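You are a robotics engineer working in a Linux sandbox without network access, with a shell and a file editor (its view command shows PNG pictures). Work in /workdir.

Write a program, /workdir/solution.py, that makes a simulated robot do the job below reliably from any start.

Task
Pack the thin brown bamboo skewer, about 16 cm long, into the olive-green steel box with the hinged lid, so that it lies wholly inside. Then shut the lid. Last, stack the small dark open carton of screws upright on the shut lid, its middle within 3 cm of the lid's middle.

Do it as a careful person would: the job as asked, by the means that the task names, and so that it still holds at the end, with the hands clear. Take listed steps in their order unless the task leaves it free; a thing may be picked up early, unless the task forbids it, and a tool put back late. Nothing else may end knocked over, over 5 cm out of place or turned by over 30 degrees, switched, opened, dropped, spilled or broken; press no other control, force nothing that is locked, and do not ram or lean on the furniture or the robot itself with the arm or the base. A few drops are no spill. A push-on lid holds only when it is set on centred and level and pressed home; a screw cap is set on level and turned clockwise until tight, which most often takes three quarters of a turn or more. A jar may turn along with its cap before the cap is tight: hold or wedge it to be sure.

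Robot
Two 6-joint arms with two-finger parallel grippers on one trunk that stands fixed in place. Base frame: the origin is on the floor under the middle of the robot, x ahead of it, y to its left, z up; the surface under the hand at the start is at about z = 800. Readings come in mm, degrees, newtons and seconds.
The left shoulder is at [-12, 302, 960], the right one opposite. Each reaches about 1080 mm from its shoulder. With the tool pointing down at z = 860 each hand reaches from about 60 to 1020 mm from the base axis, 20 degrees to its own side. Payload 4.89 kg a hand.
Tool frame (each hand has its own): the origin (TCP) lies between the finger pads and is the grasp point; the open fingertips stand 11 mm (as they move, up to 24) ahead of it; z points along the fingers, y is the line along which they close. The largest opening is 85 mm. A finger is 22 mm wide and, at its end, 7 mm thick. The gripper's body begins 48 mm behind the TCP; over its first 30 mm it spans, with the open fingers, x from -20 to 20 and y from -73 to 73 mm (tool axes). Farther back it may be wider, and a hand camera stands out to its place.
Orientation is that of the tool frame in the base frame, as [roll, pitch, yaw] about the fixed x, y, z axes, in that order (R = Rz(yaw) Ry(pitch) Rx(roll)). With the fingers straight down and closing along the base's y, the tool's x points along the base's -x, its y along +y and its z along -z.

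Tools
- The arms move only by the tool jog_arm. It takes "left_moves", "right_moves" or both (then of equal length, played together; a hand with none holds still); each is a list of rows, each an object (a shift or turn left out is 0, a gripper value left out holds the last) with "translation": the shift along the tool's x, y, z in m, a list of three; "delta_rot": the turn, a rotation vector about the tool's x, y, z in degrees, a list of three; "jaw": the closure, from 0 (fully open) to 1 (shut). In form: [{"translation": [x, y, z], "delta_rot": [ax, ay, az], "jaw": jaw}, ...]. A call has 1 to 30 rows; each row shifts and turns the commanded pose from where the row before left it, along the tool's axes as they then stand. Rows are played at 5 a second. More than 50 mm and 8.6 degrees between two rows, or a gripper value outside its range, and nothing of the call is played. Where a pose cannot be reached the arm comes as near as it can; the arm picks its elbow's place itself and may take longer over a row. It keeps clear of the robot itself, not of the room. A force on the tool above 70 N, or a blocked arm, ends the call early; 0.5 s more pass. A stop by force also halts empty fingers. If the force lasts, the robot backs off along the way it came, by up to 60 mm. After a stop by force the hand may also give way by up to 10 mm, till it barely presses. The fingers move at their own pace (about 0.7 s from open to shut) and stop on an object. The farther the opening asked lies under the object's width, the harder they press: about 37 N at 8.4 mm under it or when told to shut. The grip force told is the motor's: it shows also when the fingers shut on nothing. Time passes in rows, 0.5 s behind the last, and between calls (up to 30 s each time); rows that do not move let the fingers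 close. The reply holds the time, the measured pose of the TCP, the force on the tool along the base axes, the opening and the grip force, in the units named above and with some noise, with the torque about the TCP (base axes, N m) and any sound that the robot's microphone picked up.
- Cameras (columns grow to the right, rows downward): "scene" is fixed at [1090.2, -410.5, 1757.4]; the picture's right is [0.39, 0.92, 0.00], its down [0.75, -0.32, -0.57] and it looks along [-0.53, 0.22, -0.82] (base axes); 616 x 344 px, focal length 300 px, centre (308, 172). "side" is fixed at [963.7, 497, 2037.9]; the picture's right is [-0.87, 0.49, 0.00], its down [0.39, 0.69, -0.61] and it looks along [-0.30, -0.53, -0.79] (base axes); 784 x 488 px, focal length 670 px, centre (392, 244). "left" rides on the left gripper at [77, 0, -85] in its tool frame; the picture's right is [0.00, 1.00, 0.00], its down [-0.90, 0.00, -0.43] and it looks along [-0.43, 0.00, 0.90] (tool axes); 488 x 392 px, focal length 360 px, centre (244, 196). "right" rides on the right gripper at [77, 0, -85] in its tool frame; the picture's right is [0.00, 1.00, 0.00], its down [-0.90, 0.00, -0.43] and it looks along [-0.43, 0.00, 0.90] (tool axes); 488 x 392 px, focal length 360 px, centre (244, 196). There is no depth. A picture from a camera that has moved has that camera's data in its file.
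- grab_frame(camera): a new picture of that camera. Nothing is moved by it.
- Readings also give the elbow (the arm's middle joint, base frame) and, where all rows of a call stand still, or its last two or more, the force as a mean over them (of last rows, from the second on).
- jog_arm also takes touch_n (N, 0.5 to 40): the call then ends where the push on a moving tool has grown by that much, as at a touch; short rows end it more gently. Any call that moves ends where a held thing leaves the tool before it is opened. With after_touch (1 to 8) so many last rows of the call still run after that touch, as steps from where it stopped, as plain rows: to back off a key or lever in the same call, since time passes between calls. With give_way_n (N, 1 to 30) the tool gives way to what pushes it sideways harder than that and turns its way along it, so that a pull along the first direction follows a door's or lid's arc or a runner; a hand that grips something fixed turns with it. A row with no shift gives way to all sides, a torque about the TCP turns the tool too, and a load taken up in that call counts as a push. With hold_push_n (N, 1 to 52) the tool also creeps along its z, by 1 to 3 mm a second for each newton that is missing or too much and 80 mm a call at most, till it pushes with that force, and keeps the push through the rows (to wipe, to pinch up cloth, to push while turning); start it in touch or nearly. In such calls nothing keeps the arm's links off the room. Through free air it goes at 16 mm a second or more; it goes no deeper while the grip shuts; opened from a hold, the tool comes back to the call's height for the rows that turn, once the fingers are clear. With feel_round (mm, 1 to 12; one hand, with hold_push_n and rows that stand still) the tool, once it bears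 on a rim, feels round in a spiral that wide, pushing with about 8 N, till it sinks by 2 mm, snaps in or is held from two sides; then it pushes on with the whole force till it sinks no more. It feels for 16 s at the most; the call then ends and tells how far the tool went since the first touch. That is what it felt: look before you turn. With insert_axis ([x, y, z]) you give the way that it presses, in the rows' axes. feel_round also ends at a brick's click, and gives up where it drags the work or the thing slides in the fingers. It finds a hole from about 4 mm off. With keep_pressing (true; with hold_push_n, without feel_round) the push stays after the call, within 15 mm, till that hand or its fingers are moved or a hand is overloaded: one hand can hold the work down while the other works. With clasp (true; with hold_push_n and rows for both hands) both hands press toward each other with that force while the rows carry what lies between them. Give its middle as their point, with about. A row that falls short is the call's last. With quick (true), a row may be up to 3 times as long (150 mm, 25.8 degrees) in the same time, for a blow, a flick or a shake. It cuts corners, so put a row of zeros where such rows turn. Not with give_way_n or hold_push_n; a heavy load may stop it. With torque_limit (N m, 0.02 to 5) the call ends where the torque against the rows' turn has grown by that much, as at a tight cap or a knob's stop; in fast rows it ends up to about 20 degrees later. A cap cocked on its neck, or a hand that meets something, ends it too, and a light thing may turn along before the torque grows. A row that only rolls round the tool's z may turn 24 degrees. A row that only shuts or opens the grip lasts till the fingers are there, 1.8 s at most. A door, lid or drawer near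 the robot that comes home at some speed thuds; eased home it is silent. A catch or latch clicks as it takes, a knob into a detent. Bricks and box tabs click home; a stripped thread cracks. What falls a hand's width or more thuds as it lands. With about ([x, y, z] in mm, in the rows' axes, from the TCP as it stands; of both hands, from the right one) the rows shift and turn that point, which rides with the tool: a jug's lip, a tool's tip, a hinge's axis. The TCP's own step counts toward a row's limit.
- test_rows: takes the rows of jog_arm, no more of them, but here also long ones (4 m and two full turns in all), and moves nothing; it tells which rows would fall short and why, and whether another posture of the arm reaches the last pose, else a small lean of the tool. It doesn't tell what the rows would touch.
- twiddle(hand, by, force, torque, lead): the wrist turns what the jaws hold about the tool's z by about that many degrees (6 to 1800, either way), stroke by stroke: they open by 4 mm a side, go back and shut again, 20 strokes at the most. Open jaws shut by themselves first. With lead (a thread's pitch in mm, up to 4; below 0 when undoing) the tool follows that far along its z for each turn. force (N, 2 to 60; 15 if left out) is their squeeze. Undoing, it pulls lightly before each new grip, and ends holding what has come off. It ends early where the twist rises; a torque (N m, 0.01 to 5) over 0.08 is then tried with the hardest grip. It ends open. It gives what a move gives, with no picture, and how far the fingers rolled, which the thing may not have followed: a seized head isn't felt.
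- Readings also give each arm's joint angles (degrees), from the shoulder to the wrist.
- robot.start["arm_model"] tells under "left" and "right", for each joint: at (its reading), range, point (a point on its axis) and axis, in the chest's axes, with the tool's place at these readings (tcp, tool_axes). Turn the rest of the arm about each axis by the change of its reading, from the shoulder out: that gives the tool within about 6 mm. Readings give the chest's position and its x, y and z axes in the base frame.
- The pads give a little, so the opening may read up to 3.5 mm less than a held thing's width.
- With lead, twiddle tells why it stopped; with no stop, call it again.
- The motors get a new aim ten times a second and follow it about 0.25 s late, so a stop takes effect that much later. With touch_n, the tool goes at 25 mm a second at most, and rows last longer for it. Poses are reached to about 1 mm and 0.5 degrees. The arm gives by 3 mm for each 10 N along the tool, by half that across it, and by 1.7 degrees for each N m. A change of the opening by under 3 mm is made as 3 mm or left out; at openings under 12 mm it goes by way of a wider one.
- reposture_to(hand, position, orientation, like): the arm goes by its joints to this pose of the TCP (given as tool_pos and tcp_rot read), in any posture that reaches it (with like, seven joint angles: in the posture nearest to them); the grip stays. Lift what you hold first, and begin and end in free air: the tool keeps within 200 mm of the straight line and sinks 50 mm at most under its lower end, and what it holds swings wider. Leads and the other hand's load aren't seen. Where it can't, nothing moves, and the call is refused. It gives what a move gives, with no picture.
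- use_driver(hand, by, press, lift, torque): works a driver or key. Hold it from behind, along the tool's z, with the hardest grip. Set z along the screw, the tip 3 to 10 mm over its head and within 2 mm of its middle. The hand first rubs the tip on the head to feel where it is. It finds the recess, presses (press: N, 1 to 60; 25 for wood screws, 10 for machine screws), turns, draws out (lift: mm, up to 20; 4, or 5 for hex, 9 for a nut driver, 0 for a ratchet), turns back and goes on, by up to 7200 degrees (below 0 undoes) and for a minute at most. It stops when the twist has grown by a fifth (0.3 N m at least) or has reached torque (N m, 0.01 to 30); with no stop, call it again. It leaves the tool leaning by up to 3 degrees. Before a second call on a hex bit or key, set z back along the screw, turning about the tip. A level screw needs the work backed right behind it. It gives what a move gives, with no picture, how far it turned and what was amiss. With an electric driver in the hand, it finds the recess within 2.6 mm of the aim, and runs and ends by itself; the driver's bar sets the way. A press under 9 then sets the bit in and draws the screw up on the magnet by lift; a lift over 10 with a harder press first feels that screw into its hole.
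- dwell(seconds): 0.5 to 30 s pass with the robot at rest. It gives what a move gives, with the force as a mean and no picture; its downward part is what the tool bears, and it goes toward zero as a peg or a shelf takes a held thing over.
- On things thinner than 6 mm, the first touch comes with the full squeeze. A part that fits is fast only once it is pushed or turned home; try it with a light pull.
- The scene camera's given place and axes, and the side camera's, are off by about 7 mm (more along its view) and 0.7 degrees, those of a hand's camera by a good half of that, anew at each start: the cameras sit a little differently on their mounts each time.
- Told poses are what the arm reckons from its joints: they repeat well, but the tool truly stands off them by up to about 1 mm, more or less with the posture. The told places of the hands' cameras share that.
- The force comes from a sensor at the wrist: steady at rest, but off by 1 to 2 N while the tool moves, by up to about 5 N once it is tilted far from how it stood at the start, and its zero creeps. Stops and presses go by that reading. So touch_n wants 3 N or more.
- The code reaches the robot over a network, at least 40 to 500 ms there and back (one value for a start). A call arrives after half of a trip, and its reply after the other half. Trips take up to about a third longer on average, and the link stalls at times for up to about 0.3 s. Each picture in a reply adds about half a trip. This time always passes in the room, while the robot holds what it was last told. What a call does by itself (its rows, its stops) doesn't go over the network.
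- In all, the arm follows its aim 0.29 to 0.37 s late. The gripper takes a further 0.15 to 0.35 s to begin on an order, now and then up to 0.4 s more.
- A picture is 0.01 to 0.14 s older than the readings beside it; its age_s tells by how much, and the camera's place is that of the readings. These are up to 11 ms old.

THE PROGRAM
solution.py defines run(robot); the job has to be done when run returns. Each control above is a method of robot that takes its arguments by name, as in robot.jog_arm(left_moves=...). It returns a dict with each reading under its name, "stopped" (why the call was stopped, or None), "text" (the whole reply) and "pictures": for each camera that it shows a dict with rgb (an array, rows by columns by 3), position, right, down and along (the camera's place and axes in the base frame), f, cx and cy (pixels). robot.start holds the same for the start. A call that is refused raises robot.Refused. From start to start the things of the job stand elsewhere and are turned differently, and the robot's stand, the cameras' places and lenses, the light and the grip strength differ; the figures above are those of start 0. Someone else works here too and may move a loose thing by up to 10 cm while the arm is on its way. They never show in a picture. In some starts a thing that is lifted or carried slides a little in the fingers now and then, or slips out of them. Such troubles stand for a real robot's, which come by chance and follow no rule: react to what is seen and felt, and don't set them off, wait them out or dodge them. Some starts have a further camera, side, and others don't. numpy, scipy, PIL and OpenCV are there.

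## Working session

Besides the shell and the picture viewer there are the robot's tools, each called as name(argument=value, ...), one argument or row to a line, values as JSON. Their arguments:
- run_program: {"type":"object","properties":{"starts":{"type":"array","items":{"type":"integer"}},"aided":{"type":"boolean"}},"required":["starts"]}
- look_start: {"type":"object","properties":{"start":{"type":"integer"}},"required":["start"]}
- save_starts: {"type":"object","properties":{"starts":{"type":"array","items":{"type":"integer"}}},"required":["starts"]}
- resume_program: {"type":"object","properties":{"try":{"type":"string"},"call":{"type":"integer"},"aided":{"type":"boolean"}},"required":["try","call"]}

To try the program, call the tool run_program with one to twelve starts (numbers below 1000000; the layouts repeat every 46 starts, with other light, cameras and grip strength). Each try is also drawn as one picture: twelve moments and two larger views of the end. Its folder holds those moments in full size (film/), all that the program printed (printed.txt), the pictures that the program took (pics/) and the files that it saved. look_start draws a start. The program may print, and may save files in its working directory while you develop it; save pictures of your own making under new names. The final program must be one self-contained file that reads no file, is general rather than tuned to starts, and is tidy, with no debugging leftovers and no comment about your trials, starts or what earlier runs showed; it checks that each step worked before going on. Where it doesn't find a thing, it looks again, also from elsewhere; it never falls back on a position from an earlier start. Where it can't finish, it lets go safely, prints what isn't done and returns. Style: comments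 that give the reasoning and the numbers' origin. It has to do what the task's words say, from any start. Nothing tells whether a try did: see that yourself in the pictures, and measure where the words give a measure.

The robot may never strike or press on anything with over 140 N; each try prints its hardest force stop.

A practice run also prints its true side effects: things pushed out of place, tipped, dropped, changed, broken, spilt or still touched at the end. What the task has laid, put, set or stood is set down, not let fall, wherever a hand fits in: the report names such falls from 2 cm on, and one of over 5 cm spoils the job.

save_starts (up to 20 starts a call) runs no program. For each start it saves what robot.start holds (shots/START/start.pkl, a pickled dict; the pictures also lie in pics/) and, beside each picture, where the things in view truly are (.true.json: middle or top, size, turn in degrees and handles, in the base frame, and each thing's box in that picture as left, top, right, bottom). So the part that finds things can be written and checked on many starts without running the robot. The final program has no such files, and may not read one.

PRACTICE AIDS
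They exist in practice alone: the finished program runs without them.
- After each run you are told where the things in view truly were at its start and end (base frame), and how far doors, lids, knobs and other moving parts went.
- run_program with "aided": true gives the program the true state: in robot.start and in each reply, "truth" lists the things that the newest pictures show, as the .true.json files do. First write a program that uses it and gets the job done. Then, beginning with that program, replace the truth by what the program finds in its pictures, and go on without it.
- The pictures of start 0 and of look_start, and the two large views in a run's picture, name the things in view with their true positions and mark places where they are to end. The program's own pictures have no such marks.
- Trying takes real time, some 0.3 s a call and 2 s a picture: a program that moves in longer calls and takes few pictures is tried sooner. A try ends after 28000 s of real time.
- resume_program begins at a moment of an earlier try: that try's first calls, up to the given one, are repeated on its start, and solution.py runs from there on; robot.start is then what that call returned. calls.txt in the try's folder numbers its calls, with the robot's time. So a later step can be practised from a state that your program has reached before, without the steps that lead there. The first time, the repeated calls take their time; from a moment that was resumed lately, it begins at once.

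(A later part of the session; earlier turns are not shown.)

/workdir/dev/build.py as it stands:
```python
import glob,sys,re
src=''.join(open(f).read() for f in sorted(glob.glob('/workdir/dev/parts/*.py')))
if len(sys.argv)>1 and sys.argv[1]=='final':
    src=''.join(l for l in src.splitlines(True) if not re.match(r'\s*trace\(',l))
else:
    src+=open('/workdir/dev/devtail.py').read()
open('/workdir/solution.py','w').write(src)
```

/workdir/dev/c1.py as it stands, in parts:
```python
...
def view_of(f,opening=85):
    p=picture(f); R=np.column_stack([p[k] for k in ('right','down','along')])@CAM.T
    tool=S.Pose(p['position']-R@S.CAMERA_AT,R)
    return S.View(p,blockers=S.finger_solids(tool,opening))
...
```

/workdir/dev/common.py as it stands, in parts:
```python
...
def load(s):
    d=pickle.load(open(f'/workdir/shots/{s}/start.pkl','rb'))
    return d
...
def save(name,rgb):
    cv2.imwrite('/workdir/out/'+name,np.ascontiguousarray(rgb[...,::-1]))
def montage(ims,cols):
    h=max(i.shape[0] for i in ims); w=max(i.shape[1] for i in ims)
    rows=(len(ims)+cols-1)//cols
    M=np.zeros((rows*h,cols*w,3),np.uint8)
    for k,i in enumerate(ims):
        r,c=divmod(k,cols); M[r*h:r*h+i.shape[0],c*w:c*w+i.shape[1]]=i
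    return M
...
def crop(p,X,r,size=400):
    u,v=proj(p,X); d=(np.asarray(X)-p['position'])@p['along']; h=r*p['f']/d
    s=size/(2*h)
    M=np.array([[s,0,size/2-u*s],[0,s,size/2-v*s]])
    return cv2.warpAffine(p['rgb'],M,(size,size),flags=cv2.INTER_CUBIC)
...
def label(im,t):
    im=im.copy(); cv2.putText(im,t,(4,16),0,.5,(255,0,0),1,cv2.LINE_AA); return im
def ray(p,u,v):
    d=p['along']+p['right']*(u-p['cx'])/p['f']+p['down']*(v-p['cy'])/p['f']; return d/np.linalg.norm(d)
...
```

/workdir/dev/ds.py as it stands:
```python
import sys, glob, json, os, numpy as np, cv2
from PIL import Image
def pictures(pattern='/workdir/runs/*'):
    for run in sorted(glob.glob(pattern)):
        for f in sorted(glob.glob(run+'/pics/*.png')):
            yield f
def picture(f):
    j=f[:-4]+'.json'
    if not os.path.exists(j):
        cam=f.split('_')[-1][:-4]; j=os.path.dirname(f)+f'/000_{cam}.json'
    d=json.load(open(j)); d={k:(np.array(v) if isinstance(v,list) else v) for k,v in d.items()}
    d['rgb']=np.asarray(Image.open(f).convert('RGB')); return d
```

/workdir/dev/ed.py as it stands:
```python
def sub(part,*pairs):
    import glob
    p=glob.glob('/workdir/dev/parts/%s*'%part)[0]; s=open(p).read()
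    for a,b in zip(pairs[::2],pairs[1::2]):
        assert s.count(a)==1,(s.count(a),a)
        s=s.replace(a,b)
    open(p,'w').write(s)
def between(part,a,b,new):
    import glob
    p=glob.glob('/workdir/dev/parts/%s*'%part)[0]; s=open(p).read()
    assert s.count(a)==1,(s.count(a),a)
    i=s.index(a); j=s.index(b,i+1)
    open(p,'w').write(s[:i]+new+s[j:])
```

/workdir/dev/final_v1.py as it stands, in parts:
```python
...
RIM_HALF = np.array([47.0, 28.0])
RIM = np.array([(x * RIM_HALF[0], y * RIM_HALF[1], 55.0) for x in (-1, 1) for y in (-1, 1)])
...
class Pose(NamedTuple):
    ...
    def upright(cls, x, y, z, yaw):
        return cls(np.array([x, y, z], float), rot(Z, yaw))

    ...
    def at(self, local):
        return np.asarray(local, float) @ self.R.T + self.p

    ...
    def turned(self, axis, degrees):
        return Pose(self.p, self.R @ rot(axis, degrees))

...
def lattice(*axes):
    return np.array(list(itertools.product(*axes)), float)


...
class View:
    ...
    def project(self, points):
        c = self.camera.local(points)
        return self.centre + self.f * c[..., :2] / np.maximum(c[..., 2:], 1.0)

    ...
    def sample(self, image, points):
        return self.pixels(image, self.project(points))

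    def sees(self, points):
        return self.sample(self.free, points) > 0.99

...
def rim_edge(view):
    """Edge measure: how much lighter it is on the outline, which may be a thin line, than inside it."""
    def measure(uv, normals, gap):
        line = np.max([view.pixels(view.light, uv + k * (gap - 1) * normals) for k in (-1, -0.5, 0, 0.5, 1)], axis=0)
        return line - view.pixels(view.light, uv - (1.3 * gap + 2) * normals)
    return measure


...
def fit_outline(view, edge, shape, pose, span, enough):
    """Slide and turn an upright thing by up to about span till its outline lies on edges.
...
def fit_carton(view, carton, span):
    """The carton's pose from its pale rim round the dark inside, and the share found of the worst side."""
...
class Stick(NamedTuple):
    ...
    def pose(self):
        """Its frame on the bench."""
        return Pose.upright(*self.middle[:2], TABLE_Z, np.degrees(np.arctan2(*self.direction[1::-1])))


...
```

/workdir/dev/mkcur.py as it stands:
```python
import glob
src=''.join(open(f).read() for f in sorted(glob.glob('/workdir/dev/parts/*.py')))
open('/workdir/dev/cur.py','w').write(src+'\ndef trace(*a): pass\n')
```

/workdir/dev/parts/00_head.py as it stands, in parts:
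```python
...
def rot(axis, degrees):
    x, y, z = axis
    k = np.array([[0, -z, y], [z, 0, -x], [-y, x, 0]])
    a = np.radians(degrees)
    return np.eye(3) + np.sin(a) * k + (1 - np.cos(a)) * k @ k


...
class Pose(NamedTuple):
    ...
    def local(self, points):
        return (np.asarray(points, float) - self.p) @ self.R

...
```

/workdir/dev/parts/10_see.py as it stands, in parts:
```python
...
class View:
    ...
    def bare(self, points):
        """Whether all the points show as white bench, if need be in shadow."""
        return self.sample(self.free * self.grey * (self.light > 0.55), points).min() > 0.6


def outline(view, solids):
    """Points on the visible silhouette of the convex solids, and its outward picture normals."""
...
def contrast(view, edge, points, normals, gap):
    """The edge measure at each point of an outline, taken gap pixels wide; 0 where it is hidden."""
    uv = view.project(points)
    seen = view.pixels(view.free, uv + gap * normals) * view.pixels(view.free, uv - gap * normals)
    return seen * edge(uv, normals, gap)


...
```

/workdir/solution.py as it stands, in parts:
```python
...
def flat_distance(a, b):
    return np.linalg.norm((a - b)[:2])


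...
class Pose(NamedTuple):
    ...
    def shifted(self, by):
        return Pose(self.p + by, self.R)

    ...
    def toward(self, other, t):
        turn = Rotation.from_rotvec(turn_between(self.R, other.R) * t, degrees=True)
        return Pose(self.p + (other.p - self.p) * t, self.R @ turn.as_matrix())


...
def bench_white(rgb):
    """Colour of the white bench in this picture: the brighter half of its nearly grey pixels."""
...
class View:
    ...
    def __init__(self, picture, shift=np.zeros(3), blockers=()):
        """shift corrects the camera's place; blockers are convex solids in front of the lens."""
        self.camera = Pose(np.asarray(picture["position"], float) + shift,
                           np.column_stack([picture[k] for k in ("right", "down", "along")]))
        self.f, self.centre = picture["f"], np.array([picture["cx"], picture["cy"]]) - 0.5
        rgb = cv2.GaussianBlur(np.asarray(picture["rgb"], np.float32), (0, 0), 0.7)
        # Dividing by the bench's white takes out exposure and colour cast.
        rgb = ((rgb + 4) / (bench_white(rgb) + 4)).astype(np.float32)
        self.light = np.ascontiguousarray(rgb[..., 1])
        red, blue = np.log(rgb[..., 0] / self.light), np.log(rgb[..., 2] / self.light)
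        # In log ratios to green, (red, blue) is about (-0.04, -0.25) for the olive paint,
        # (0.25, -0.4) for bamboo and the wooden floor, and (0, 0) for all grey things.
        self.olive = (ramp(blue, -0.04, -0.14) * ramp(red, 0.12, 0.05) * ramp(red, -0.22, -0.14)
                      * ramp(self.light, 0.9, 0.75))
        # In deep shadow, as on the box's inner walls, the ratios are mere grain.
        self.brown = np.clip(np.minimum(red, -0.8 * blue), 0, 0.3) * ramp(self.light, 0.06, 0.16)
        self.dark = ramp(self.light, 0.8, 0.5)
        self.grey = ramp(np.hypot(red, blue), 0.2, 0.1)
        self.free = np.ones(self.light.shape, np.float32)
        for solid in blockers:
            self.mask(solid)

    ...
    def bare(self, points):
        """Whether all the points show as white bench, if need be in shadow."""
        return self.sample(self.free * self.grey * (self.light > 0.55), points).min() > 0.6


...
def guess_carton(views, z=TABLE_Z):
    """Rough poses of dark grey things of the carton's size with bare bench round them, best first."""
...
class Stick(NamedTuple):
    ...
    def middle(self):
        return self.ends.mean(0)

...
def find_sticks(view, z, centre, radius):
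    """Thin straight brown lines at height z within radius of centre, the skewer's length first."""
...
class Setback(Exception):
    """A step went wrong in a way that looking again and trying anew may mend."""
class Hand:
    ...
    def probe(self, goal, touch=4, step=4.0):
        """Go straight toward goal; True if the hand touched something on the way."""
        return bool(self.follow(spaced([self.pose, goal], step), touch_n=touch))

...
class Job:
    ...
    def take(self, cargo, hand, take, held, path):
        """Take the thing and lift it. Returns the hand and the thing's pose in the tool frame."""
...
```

View /workdir/out/m.png

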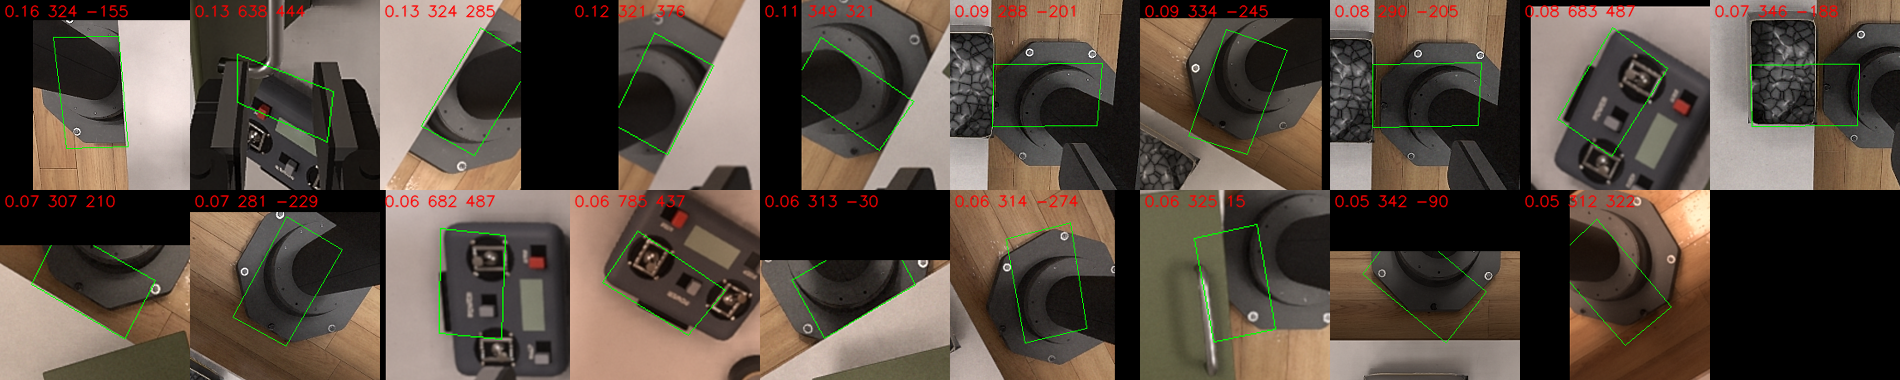

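```bash
cd /workdir/dev && python3 - <<'E'
from ed import *
between('10','def fit_carton','class Stick','''def fit_carton(view, carton, span):
    """The carton's pose from its pale rim round the dark inside, and the contrast of the rim's faintest side."""
    carton = fit_outline(view, rim_edge(view), lambda pose: [pose.at(RIM)], carton, span, 0.35)[0]
    across, contrasts, border = np.arange(-8, 3.1, 0.5), [], []
    for quarter in range(4):
        out, length = np.roll(RIM_HALF, quarter)
        strip = lattice(out + across, np.linspace(-0.85, 0.85, 30) * length, [RIM[0, 2]])
        strip = carton.turned(Z, 90 * quarter).at(strip).reshape(len(across), -1, 3)
        seen = view.sees(strip).all(0)
        if seen.mean() < 0.6:
            return carton, 0.0
        light = view.sample(view.light, strip[:, seen])
        # Each side of the rim is one straight line, so it outlasts a median along it; chance edges don't.
        profile = np.median(light, axis=1)
        contrasts.append(profile[across >= -3].max() - profile[across <= -4].mean())
        border.extend(light[(across >= -5) & (across <= -3)].ravel())
    # Just inside the rim it is dark all round, under half the bench's light. Ragged dark things have
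    # edges everywhere too, but the bench shows through them.
    return carton, min(contrasts) if np.percentile(border, 90) < 0.62 else 0.0


''')
E
python3 mkcur.py; OMP_NUM_THREADS=1 python3 c6.py
cat > c7.py <<'E'
from c1 import *
import final_v1 as O
from common import crop, montage, label, save
T=pickle.load(open('/tmp/c5.pkl','rb'))
def w(r):
    f,kind,p,yaw,s,a,b,d=r
    v=view_of(f); rng=np.random.default_rng(1); out=[]
    seed=S.Pose.upright(*(p+np.r_[rng.normal(0,4,2),0]),yaw+rng.normal(0,2))
    c,n=S.fit_carton(v,seed,20 if d>240 else 12); c2,o=O.fit_carton(v,O.Pose(*seed),20 if d>240 else 12)
    return f,c.p,c.yaw,n,o,d,a
with Pool(2) as p: R=p.map(w,[t for t in T if t[5]>0.1 or t[4]>0.6],10)
for lo,hi in ((0,240),(240,330),(330,500)):
    r=[x for x in R if lo<x[5]<=hi]
    print(lo,hi,len(r),'new',np.percentile([x[3] for x in r],[0,1,2,5,50]).round(2),'fail new',sum(x[3]<0.11 for x in r),'fail old',sum(x[4]<(.4 if hi==240 else .5) for x in r))
ims=[]
for f,p,yaw,n,o,d,a in sorted(R,key=lambda r:r[3])[:20]:
    P=picture(f); P['rgb']=P['rgb'].copy(); v=view_of(f); c=S.Pose.upright(*p,yaw)
    cv2.polylines(P['rgb'],[cv2.convexHull(np.int32(v.project(c.at(S.RIM))))],True,(0,255,0),1)
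    ims.append(label(crop(P,p+[0,0,50],85,190),'%.2f old %.2f %d'%(n,o,d)))
save('m2.png',montage(ims,10))
E
OMP_NUM_THREADS=1 python3 c7.py
```

```text
17 [0.16 0.13 0.13 0.12 0.09 0.09 0.08 0.08 0.08 0.07 0.07 0.07 0.07 0.06
 0.06 0.06 0.06]
0 240 117 new [0.11 0.17 0.18 0.24 0.36] fail new 1 fail old 2
240 330 290 new [-0.04  0.09  0.12  0.14  0.25] fail new 6 fail old 7
330 500 9 new [0.08 0.08 0.08 0.08 0.21] fail new 2 fail old 1
```

View /workdir/out/m2.png

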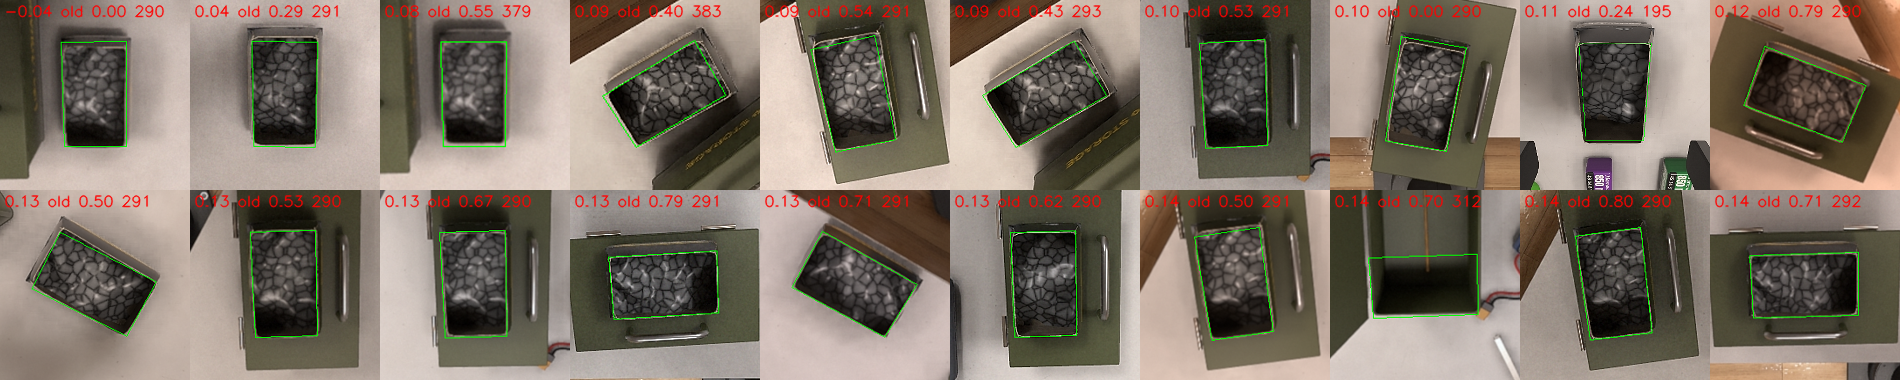

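```bash
cd /workdir/dev && cat > c8.py <<'E'
from c1 import *
N=pickle.load(open('/tmp/c6.pkl','rb'))
for f,p,yaw,s in N[:8]:
    v=view_of(f); c=S.Pose.upright(*p,yaw)
    pts,n=S.outline(v,[c.at(S.RIM)]); per=v.f/v.camera.local(c.at(S.RIM))[:,2].mean()
    found=S.contrast(v,S.rim_edge(v),pts,n,1+1.6*per); local=c.local(pts)
    sides=[sign*local[:,k]>S.RIM_HALF[k]-0.1 for k in (0,1) for sign in (-1,1)]
    print(f[14:],p.round(),'line %.2f'%s,'share',[round(float(np.mean(found[x]>0.08)),2) if x.sum()>=4 else 0 for x in sides],'px',v.project(p+[0,0,40]).round())
E
python3 c8.py
```

```text
038_start13190/pics/055_left.png [ 325. -156.  800.] line 0.16 share [0.71, 0.2, 1.0, 0.12] px [80. 91.]
038_start2001/pics/044_left.png [638. 444. 800.] line 0.13 share [0.88, 0.5, 0.69, 0.59] px [260. 276.]
042_start33152/pics/090_left.png [325. 285. 800.] line 0.13 share [0.38, 0.8, 1.0, 0.07] px [440.  99.]
038_start8688/pics/116_left.png [321. 377. 800.] line 0.12 share [0.11, 0.91, 1.0, 0.15] px [ 44. 198.]
039_start23459/pics/058_left.png [ 289. -201.  800.] line 0.09 share [0.08, 1.0, 0.54, 0.29] px [344. 201.]
041_start32301/pics/057_right.png [ 334. -246.  800.] line 0.09 share [0.13, 0.5, 0.48, 0.12] px [379.  93.]
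039_start23459/pics/077_left.png [ 290. -206.  800.] line 0.08 share [0.08, 1.0, 0.56, 0.19] px [334. 202.]
038_start7502/pics/037_left.png [733. 546. 800.] line 0.08 share [0.6, 0.5, 1.0, 0.53] px [445.  93.]
```

```bash
cd /workdir/dev && python3 - <<'E'
from ed import *
between('10','def fit_carton','class Stick','''def fit_carton(view, carton, span):
    """The carton's pose from its pale rim round the dark inside, and the contrast of the rim's faintest side."""
    carton, found, local = fit_outline(view, rim_edge(view), lambda pose: [pose.at(RIM)], carton, span, 0.35)
    across, contrasts, border = np.arange(-8, 3.1, 0.5), [], []
    for quarter in range(4):
        turn, (out, length) = rot(Z, 90 * quarter), np.roll(RIM_HALF, quarter)
        strip = lattice(out + across, np.linspace(-0.85, 0.85, 30) * length, [RIM[0, 2]])
        strip = carton.at(strip @ turn.T).reshape(len(across), -1, 3)
        seen, sharp = view.sees(strip).all(0), found[local @ turn[:, 0] > out - 0.1] > 0.08
        if seen.mean() < 0.5 or sharp.sum() <= 0.3 * len(sharp):
            return carton, 0.0
        light = view.sample(view.light, strip[:, seen])
        # Each side of the rim is one straight line, so it outlasts a median along it; chance edges don't.
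        profile = np.median(light, axis=1)
        contrasts.append(profile[across >= -3].max() - profile[across <= -4].mean())
        border.extend(light[(across >= -5) & (across <= -3)].ravel())
    # Just inside the rim it is dark all round, under half the bench's light. Ragged dark things have
    # edges everywhere too, but the bench shows through them.
    return carton, min(contrasts) if np.percentile(border, 90) < 0.62 else 0.0


''')
E
python3 mkcur.py; OMP_NUM_THREADS=1 python3 c6.py; OMP_NUM_THREADS=1 python3 c7.py; grep -n "def retry_cost" -A5 parts/40_job.py; grep -n "def close_on_skewer" -A32 parts/40_job.py; grep -n "self.tried = " parts/40_job.py
```

```text
7 [0.13 0.08 0.08 0.07 0.07 0.06 0.06]
0 240 117 new [0.   0.03 0.17 0.23 0.36] fail new 2 fail old 2
240 330 290 new [0.   0.   0.09 0.14 0.25] fail new 8 fail old 7
330 500 9 new [0.08 0.08 0.08 0.08 0.21] fail new 2 fail old 1
126:    def retry_cost(self, hand, pose):
127-        """How often a grasp like this has been begun before; then another one is the better bet."""
128-        return sum(h is hand and np.linalg.norm(p.p - pose.p) < 30 and np.linalg.norm(p.R - pose.R) < 0.5
129-                   for h, p in self.tried)
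130-
131-    # ------------------------------------------------------------------------- finding
352:    def close_on_skewer(self, hand, take, held, above):
353-        """Bring the open fingertips down on the bench on both sides of the skewer."""
354-        if hand.probe(take.toward(above, 0.3), touch=6, step=5):
355-            raise Setback("something stands in the way beside the skewer")
356-        expected = take @ held
357-        sticks = [stick for stick in find_sticks(hand.look(), TABLE_Z + 3, expected.p, 110)
358-                  if np.abs(expected.local(stick.ends)[:, 1]).max() < 15]
359-        trace('last', [(stick.pose, stick.length, stick.closed) for stick in sticks])
360-        if not sticks:
361-            raise Setback("the skewer is no longer where it was seen")
362-        # From so near, its line and the end by the fingers show to a millimetre or two.
363-        ends = expected.local(sticks[0].ends)
364-        near = np.argmin(np.linalg.norm(sticks[0].ends - take.p, axis=1))
365-        (x, y, _), slope = ends[near], np.divide(*(ends[1] - ends[0])[1::-1])
366-        slide = x - np.copysign(SKEWER_LENGTH / 2 - 1, held.inverse.p[0]) if sticks[0].closed[near] else 0
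367-        correction = Pose.upright(slide, y + slope * (slide - x), 0, np.degrees(np.arctan(slope)))
368-        slant, take = 0.3 * (above.p - take.p), expected @ correction @ held.inverse
369-        hand.line(take.shifted(slant), step=10)
370-        hand.grip(SKEWER.opening)
371-        if hand.probe(take.shifted(12 * Z), touch=6):
372-            raise Setback("a finger met something beside the skewer")
373-        # Pads that don't bear on the bench ride over so thin a thing.
374-        if not hand.bear_down(22, 2.0):
375-            raise Setback("the fingers didn't reach the bench")
376-
377-    def close_on_carton(self, hand, take, held, above):
378-        """Bring the open fingers down on both sides of the carton."""
379-        hand.line(take.toward(above, 0.7))
380-        expected = take @ held
381-        carton, rim = fit_carton(hand.look(), expected, 12)
382-        trace('last', carton, rim)
383-        if rim < RIM_CONTRAST:
384-            raise Setback("the carton is no longer where it was seen")
67:        self.tried = []             # (hand, pose) of each grasp begun so far
```

```bash
cd /workdir/dev && ls ../runs/039_start23237/pics | grep png | head -14; cat > b1.py <<'E'
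from c1 import *
from common import montage, label, save
ims=[]
for f in pictures('/workdir/runs/039_start23237'):
    if not f.endswith(('left.png','right.png')) or '/000_' in f: continue
    v=view_of(f); ray=v.camera.R[:,2]; c=v.camera.p+ray*(800-v.camera.p[2])/ray[2]
    if np.linalg.norm(c[:2]-[620,30])<15:
        patch=S.lattice(np.arange(-95,96,5),np.arange(-60,61,5),[0])
        spots=[S.Pose.upright(x,y,800,yaw) for x,y,yaw in S.lattice(range(480,781,40),range(-200,281,40),(0,60,120))]
        ok=[s for s in spots if v.bare(s.at(patch))]
        print(f,len(ok),[(int(s.p[0]),int(s.p[1]),round(s.yaw)) for s in ok])
        im=picture(f)['rgb'].copy()
        for s in ok: cv2.polylines(im,[cv2.convexHull(np.int32(v.project(s.at(patch))))],True,(0,255,0),1)
        ims+=[label(im,f[-14:]),np.repeat(np.uint8(255*np.clip(v.free*v.grey*(v.light>.55),0,1))[...,None],3,2)]
save('m.png',montage(ims,4))
E
python3 b1.py
```

```text
000_left.png
000_right.png
000_scene.png
000_side.png
004_left.png
006_left.png
009_left.png
012_left.png
015_left.png
017_left.png
022_left.png
038_left.png
040_left.png
047_right.png
/workdir/runs/039_start23237/pics/009_left.png 1 [(760, 0, 60)]
/workdir/runs/039_start23237/pics/017_left.png 8 [(720, -80, 60), (720, -40, 60), (760, -80, 0), (760, -80, 60), (760, -80, 120), (760, -40, 0), (760, -40, 60), (760, -40, 120)]
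/workdir/runs/039_start23237/pics/038_left.png 2 [(760, -80, 60), (760, -40, 60)]
```

View /workdir/out/m.png

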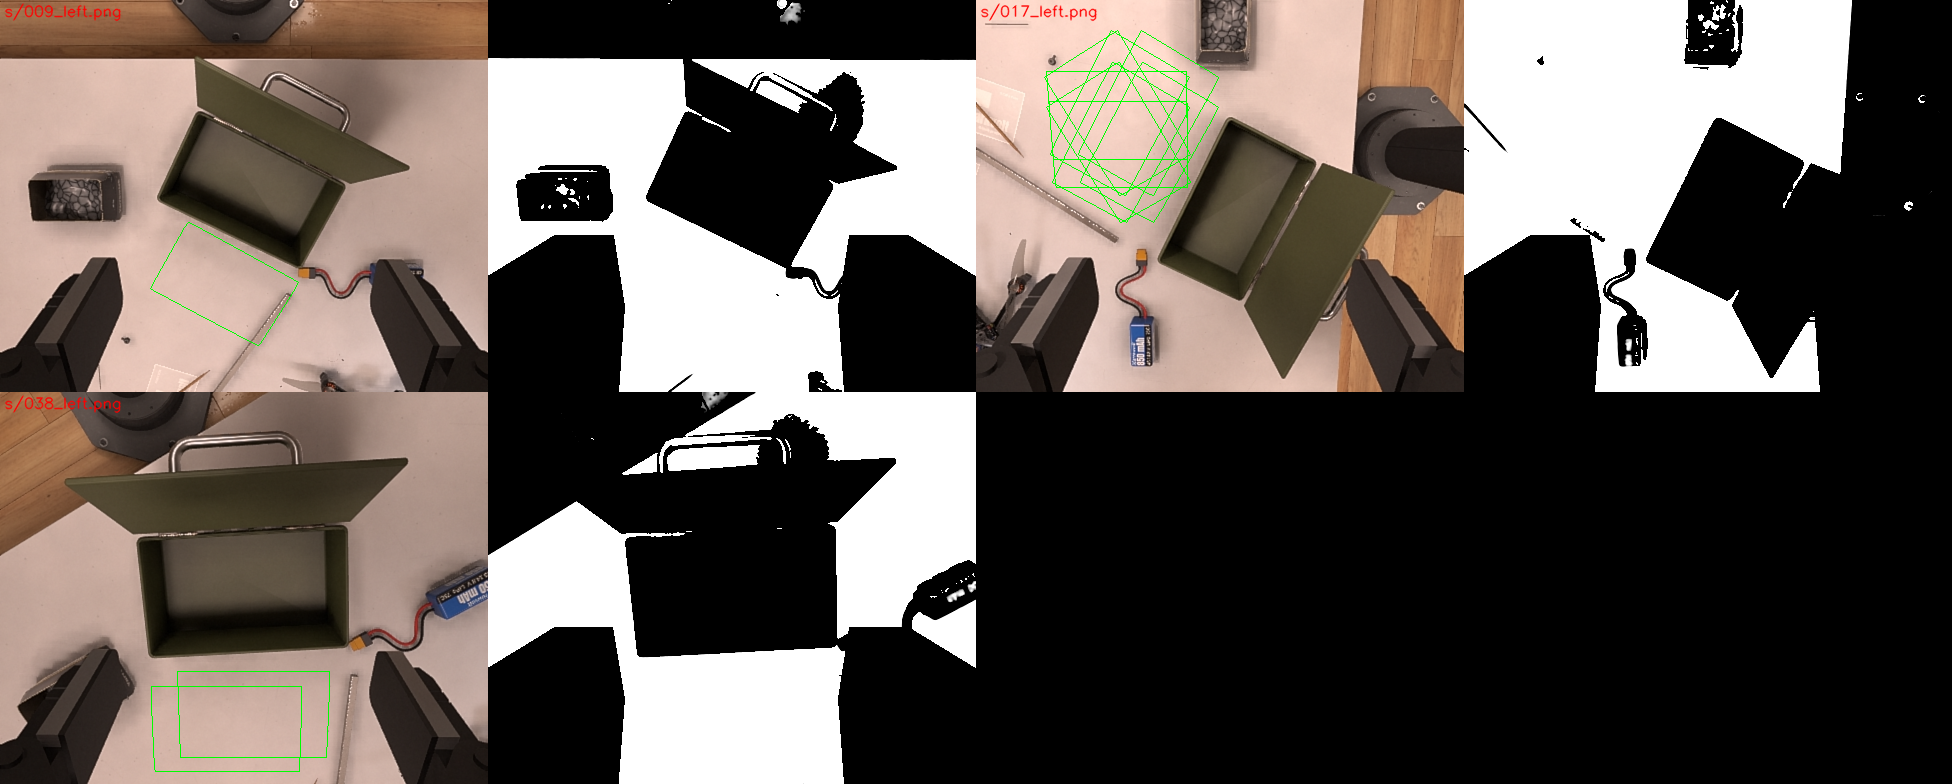

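```bash
cd /workdir/dev && cat > b2.py <<'E'
from c1 import *
from common import montage, label, save
ims=[];rows=[]
patch=S.lattice(np.arange(-95,96,5),np.arange(-60,61,5),[0])
spots=[S.Pose.upright(x,y,800,yaw) for x,y,yaw in S.lattice(range(480,781,40),range(-200,281,40),(0,60,120))]
for f in pictures('/workdir/runs/0[34]*'):
    if not f.endswith(('left.png','right.png')) or '/000_' in f: continue
    p=picture(f); ray=p['along']; c=p['position']+ray*(800-p['position'][2])/ray[2]
    if np.linalg.norm(c[:2]-[620,30])<10 and p['position'][2]>1250:
        v=view_of(f)
        g=cv2.morphologyEx(v.light,cv2.MORPH_GRADIENT,np.ones((5,5)))
        ok=[s for s in spots if v.bare(s.at(patch))]
        mx=np.array([v.sample(g,s.at(patch)).max() for s in ok])
        print(f[14:],len(ok),[(mx<t).sum().item() for t in (.1,.13,.16,.2,.25)])
        if len(ims)<16 and '/04' in f or '23237/pics/009' in f or '23237/pics/017' in f:
            ims+=[label(p['rgb'],f[-30:]),np.repeat(np.uint8(255*np.clip(v.free*v.grey*(v.light>.55)*(g<.16),0,1))[...,None],3,2)]
save('m.png',montage(ims[:16],4))
E
python3 b2.py
```

```text
034_start15/pics/009_left.png 8 [4, 4, 4, 4, 5]
034_start21/pics/009_left.png 33 [27, 28, 29, 29, 30]
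034_start3/pics/008_left.png 43 [34, 37, 37, 38, 38]
035_start102/pics/009_left.png 7 [5, 5, 5, 5, 5]
035_start107/pics/009_left.png 5 [4, 4, 4, 4, 5]
036_start112/pics/022_right.png 21 [19, 19, 20, 21, 21]
037_start113/pics/008_left.png 42 [29, 30, 30, 31, 34]
037_start119/pics/008_left.png 55 [46, 46, 46, 48, 49]
037_start119/pics/037_left.png 43 [31, 33, 34, 35, 37]
037_start136/pics/009_right.png 22 [18, 21, 21, 21, 21]
037_start136/pics/039_left.png 8 [6, 8, 8, 8, 8]
039_start23190/pics/009_left.png 27 [18, 18, 18, 18, 18]
039_start23237/pics/009_left.png 1 [0, 0, 0, 0, 0]
039_start23237/pics/017_left.png 8 [6, 7, 7, 7, 7]
039_start23410/pics/008_left.png 37 [26, 26, 28, 29, 30]
039_start23480/pics/009_right.png 19 [15, 15, 15, 19, 19]
039_start23550/pics/009_right.png 22 [17, 20, 21, 22, 22]
040_start23237/pics/009_left.png 1 [0, 0, 0, 0, 0]
041_start32203/pics/008_left.png 45 [34, 37, 37, 37, 38]
041_start32348/pics/009_left.png 8 [5, 5, 5, 5, 5]
041_start32491/pics/009_left.png 6 [4, 4, 4, 4, 4]
041_start32681/pics/009_left.png 34 [31, 34, 34, 34, 34]
042_start32917/pics/030_right.png 54 [46, 46, 46, 47, 51]
```

View /workdir/out/m.png

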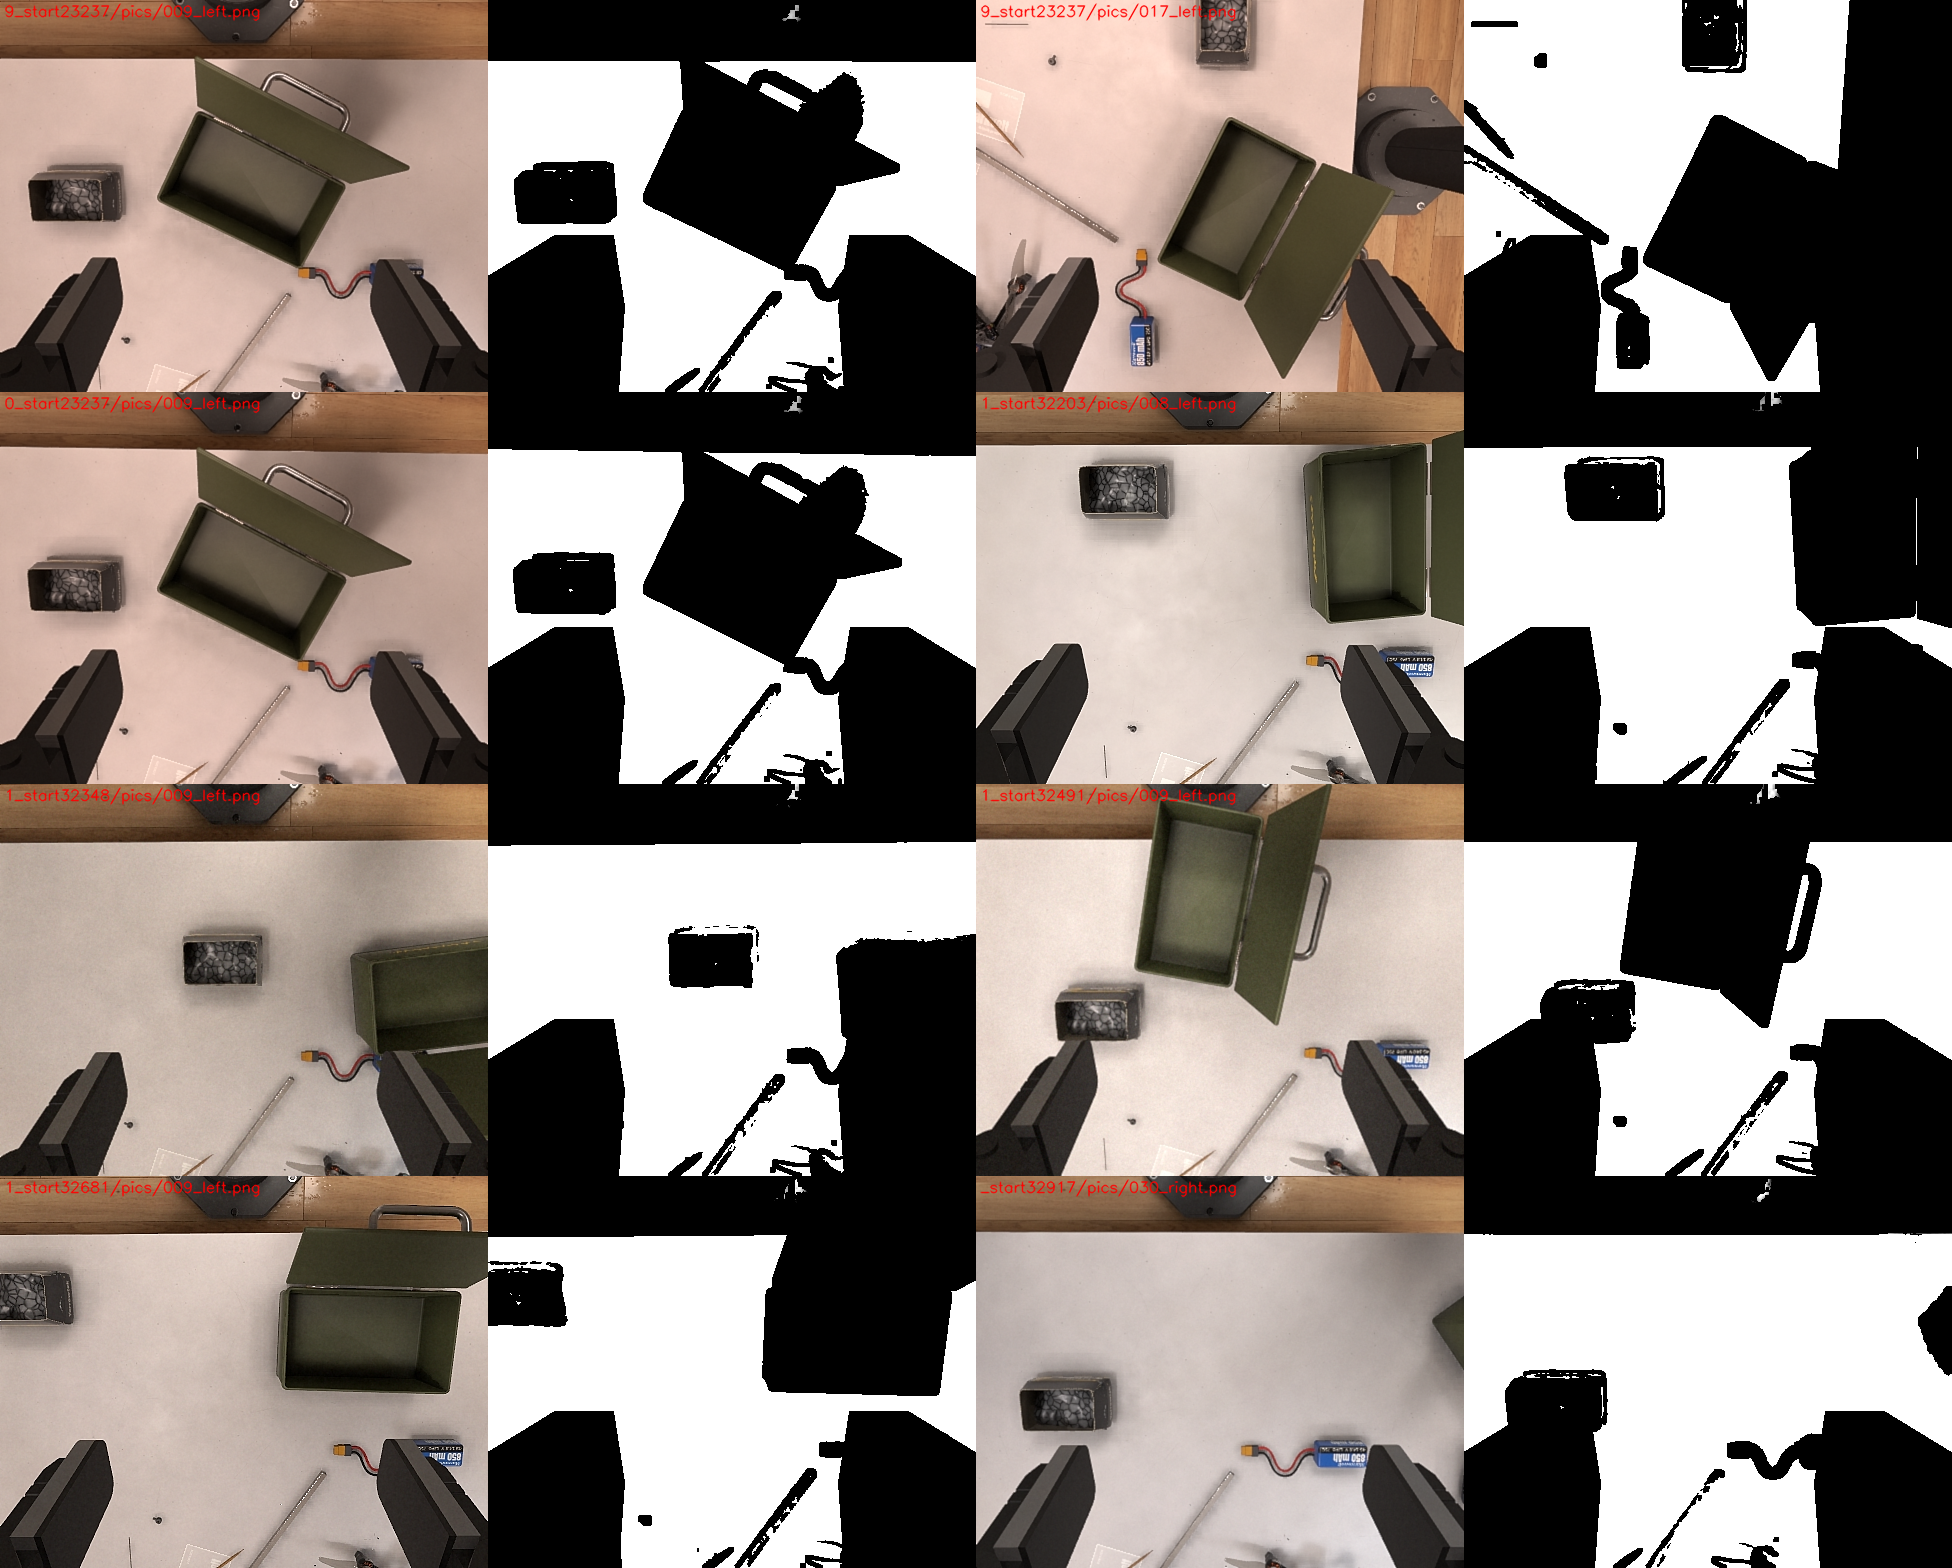

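```bash
cd /workdir/dev && python3 - <<'E'
from ed import *
sub('10','''        self.free = np.ones(self.light.shape, np.float32)
''','''        # Shadows on the bench are soft; bright steel is as grey, but it has edges.
        smooth = cv2.morphologyEx(self.light, cv2.MORPH_GRADIENT, np.ones((5, 5))) < 0.15
        self.bench = self.grey * smooth * (self.light > 0.55)
        self.free = np.ones(self.light.shape, np.float32)
''','''self.sample(self.free * self.grey * (self.light > 0.55), points)''','''self.sample(self.free * self.bench, points)''')
sub('40','''        self.tried = []             # (hand, pose) of each grasp begun so far
''','''        self.tried = []             # (hand, pose) of each grasp begun so far
        self.blocked = []           # places where a finger has met something on its way down
''','''        """How often a grasp like this has been begun before; then another one is the better bet."""
        return sum(h is hand and np.linalg.norm(p.p - pose.p) < 30 and np.linalg.norm(p.R - pose.R) < 0.5
                   for h, p in self.tried)
''','''        """How often a grasp like this has been begun before; then another one is the better bet."""
        alike = sum(h is hand and np.linalg.norm(p.p - pose.p) < 30 and np.linalg.norm(p.R - pose.R) < 0.5
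                    for h, p in self.tried)
        # What was in one finger's way would stop either hand there, however it is turned.
        return alike + 2 * sum(flat_distance(place, pose.p) < 40 for place in self.blocked)
''','''        if hand.probe(take.toward(above, 0.3), touch=6, step=5):
            raise Setback("something stands in the way beside the skewer")
        expected = take @ held
        sticks''','''        def sink(goal, step):
            if hand.probe(goal, touch=6, step=step):
                self.blocked.append(goal.p)
                raise Setback("a finger met something beside the skewer")

        sink(take.toward(above, 0.3), 5)
        expected = take @ held
        sticks''','''        if hand.probe(take.shifted(12 * Z), touch=6):
            raise Setback("a finger met something beside the skewer")
''','''        sink(take.shifted(12 * Z), 4)
''')
E
python3 mkcur.py; python3 - <<'E'
import sys; sys.path.insert(0,'/workdir/dev')
from c1 import *
# how much warmer than the bench the wooden floor is, for the comment in bench_white
r=[]
for f in list(pictures('/workdir/runs/04[12]*'))[::7]:
    if not f.endswith(('left.png','right.png')): continue
    v=view_of(f); P=S.lattice(np.arange(150,330,10),np.arange(-700,700,10),[800])
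    P=P[v.sees(P)]
    if len(P)<100: continue
    rgb=picture(f)['rgb'].astype(np.float32)+1; w=S.bench_white(rgb-1)
    q=v.sample(rgb[...,0],P)/v.sample(rgb[...,2],P)/(w[0]/w[2]); q=q[q>1.15]
    if len(q)>60: r.append(np.percentile(q,[10,50]))
print(len(r),np.percentile(r,[0,50,100],axis=0).round(2))
# the skewer and the carton in the strongly cast pictures
for n in ('063','075','086'):
    v=view_of(f'/workdir/runs/042_start32917/pics/{n}_left.png'); ray=v.camera.R[:,2]; c=v.camera.p+ray*(803-v.camera.p[2])/ray[2]
    print(n,[(s.middle.round(),round(s.length),s.closed) for s in S.find_sticks(v,803,c,110)])
for n in ('143','150','153','162'):
    v=view_of(f'/workdir/runs/042_start32917/pics/{n}_left.png')
    print(n,[(c.p.round(),round(s,2)) for c,s in (S.fit_carton(v,g,20) for g in S.guess_carton([v]))])
E
python3 build.py final; diff final_v1.py ../solution.py; python3 -m pyflakes ../solution.py; awk 'length>120' ../solution.py | wc -l
```

```text
23 [[1.17 1.44]
 [1.34 1.62]
 [1.69 1.92]]
063 [(array([595.,   0., 803.]), 142, (True, False))]
075 [(array([576.,   2., 803.]), 96, (True, False)), (array([436., -20., 803.]), 92, (False, True))]
086 [(array([610.,   2., 803.]), 134, (False, True))]
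143 [(array([ 661., -182.,  800.]), np.float32(0.24))]
150 [(array([728., 472., 800.]), 0.0), (array([758., 396., 800.]), 0.0), (array([790., 441., 800.]), 0.0)]
153 [(array([793., 453., 800.]), 0.0), (array([752., 453., 800.]), 0.0)]
162 [(array([727., 410., 800.]), 0.0), (array([743., 476., 800.]), 0.0), (array([793., 445., 800.]), 0.0)]
37a38
> RIM_CONTRAST = 0.11        # of the bench's light: about 0.27 for the rim, under 0.1 for a dark gadget's face
155,157c156,159
<     grey = px[(px.max(1) < 1.45 * px.min(1)) & (px.mean(1) > 60)]
<     if len(grey) < 100:
<         return np.full(3, 190.0)
---
>     warmth, light = px[:, 0] / px[:, 2], px[:, 1] / np.percentile(px[:, 1], 97)
>     # The camera's cast may be as strong as a colour, so grey is what the least warm bright things
>     # show. The wooden floor is 1.6 times as warm as that.
>     grey = px[(warmth < 1.25 * np.percentile(warmth[light > 0.6], 15)) & (light > 0.3)]
181a184,186
>         # Shadows on the bench are soft; bright steel is as grey, but it has edges.
>         smooth = cv2.morphologyEx(self.light, cv2.MORPH_GRADIENT, np.ones((5, 5))) < 0.15
>         self.bench = self.grey * smooth * (self.light > 0.55)
208c213
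<         return self.sample(self.free * self.grey * (self.light > 0.55), points).min() > 0.6
---
>         return self.sample(self.free * self.bench, points).min() > 0.6
419c424
<     """The carton's pose from its pale rim round the dark inside, and the share found of the worst side."""
---
>     """The carton's pose from its pale rim round the dark inside, and the contrast of the rim's faintest side."""
420a426,438
>     across, contrasts, border = np.arange(-8, 3.1, 0.5), [], []
>     for quarter in range(4):
>         turn, (out, length) = rot(Z, 90 * quarter), np.roll(RIM_HALF, quarter)
>         strip = lattice(out + across, np.linspace(-0.85, 0.85, 30) * length, [RIM[0, 2]])
>         strip = carton.at(strip @ turn.T).reshape(len(across), -1, 3)
>         seen, sharp = view.sees(strip).all(0), found[local @ turn[:, 0] > out - 0.1] > 0.08
>         if seen.mean() < 0.5 or sharp.sum() <= 0.3 * len(sharp):
>             return carton, 0.0
>         light = view.sample(view.light, strip[:, seen])
>         # Each side of the rim is one straight line, so it outlasts a median along it; chance edges don't.
>         profile = np.median(light, axis=1)
>         contrasts.append(profile[across >= -3].max() - profile[across <= -4].mean())
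>         border.extend(light[(across >= -5) & (across <= -3)].ravel())
423,428c441
<     inside = lattice(np.arange(-44, 45, 2), np.arange(-25, 26, 2), [RIM[0, 2]])
<     border = inside[np.any(np.abs(inside[:, :2]) > RIM_HALF - 5, axis=1)]
<     if np.percentile(view.sample(view.light, carton.at(border)), 90) > 0.62:
<         return carton, 0.0
<     sides = [sign * local[:, k] > RIM_HALF[k] - 0.1 for k in (0, 1) for sign in (-1, 1)]
<     return carton, min(np.mean(found[side] > 0.08) if side.sum() >= 4 else 0.0 for side in sides)
---
>     return carton, min(contrasts) if np.percentile(border, 90) < 0.62 else 0.0
840a854
>         self.blocked = []           # places where a finger has met something on its way down
901,902c915,918
<         return sum(h is hand and np.linalg.norm(p.p - pose.p) < 30 and np.linalg.norm(p.R - pose.R) < 0.5
<                    for h, p in self.tried)
---
>         alike = sum(h is hand and np.linalg.norm(p.p - pose.p) < 30 and np.linalg.norm(p.R - pose.R) < 0.5
>                     for h, p in self.tried)
>         # What was in one finger's way would stop either hand there, however it is turned.
>         return alike + 2 * sum(flat_distance(place, pose.p) < 40 for place in self.blocked)
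1012,1013c1028,1029
<                 carton, support = max(fits, key=lambda fit: fit[1])
<                 if support < 0.5:
---
>                 carton, rim = max(fits, key=lambda fit: fit[1])
>                 if rim < RIM_CONTRAST:
1120,1121c1136,1141
<         if hand.probe(take.toward(above, 0.3), touch=6, step=5):
<             raise Setback("something stands in the way beside the skewer")
---
>         def sink(goal, step):
>             if hand.probe(goal, touch=6, step=step):
>                 self.blocked.append(goal.p)
>                 raise Setback("a finger met something beside the skewer")
> 
>         sink(take.toward(above, 0.3), 5)
1136,1137c1156
<         if hand.probe(take.shifted(12 * Z), touch=6):
<             raise Setback("a finger met something beside the skewer")
---
>         sink(take.shifted(12 * Z), 4)
1146,1147c1165,1166
<         carton, support = fit_carton(hand.look(), expected, 12)
<         if support < 0.4:
---
>         carton, rim = fit_carton(hand.look(), expected, 12)
>         if rim < RIM_CONTRAST:
0
python3.13: No module named pyflakes
```

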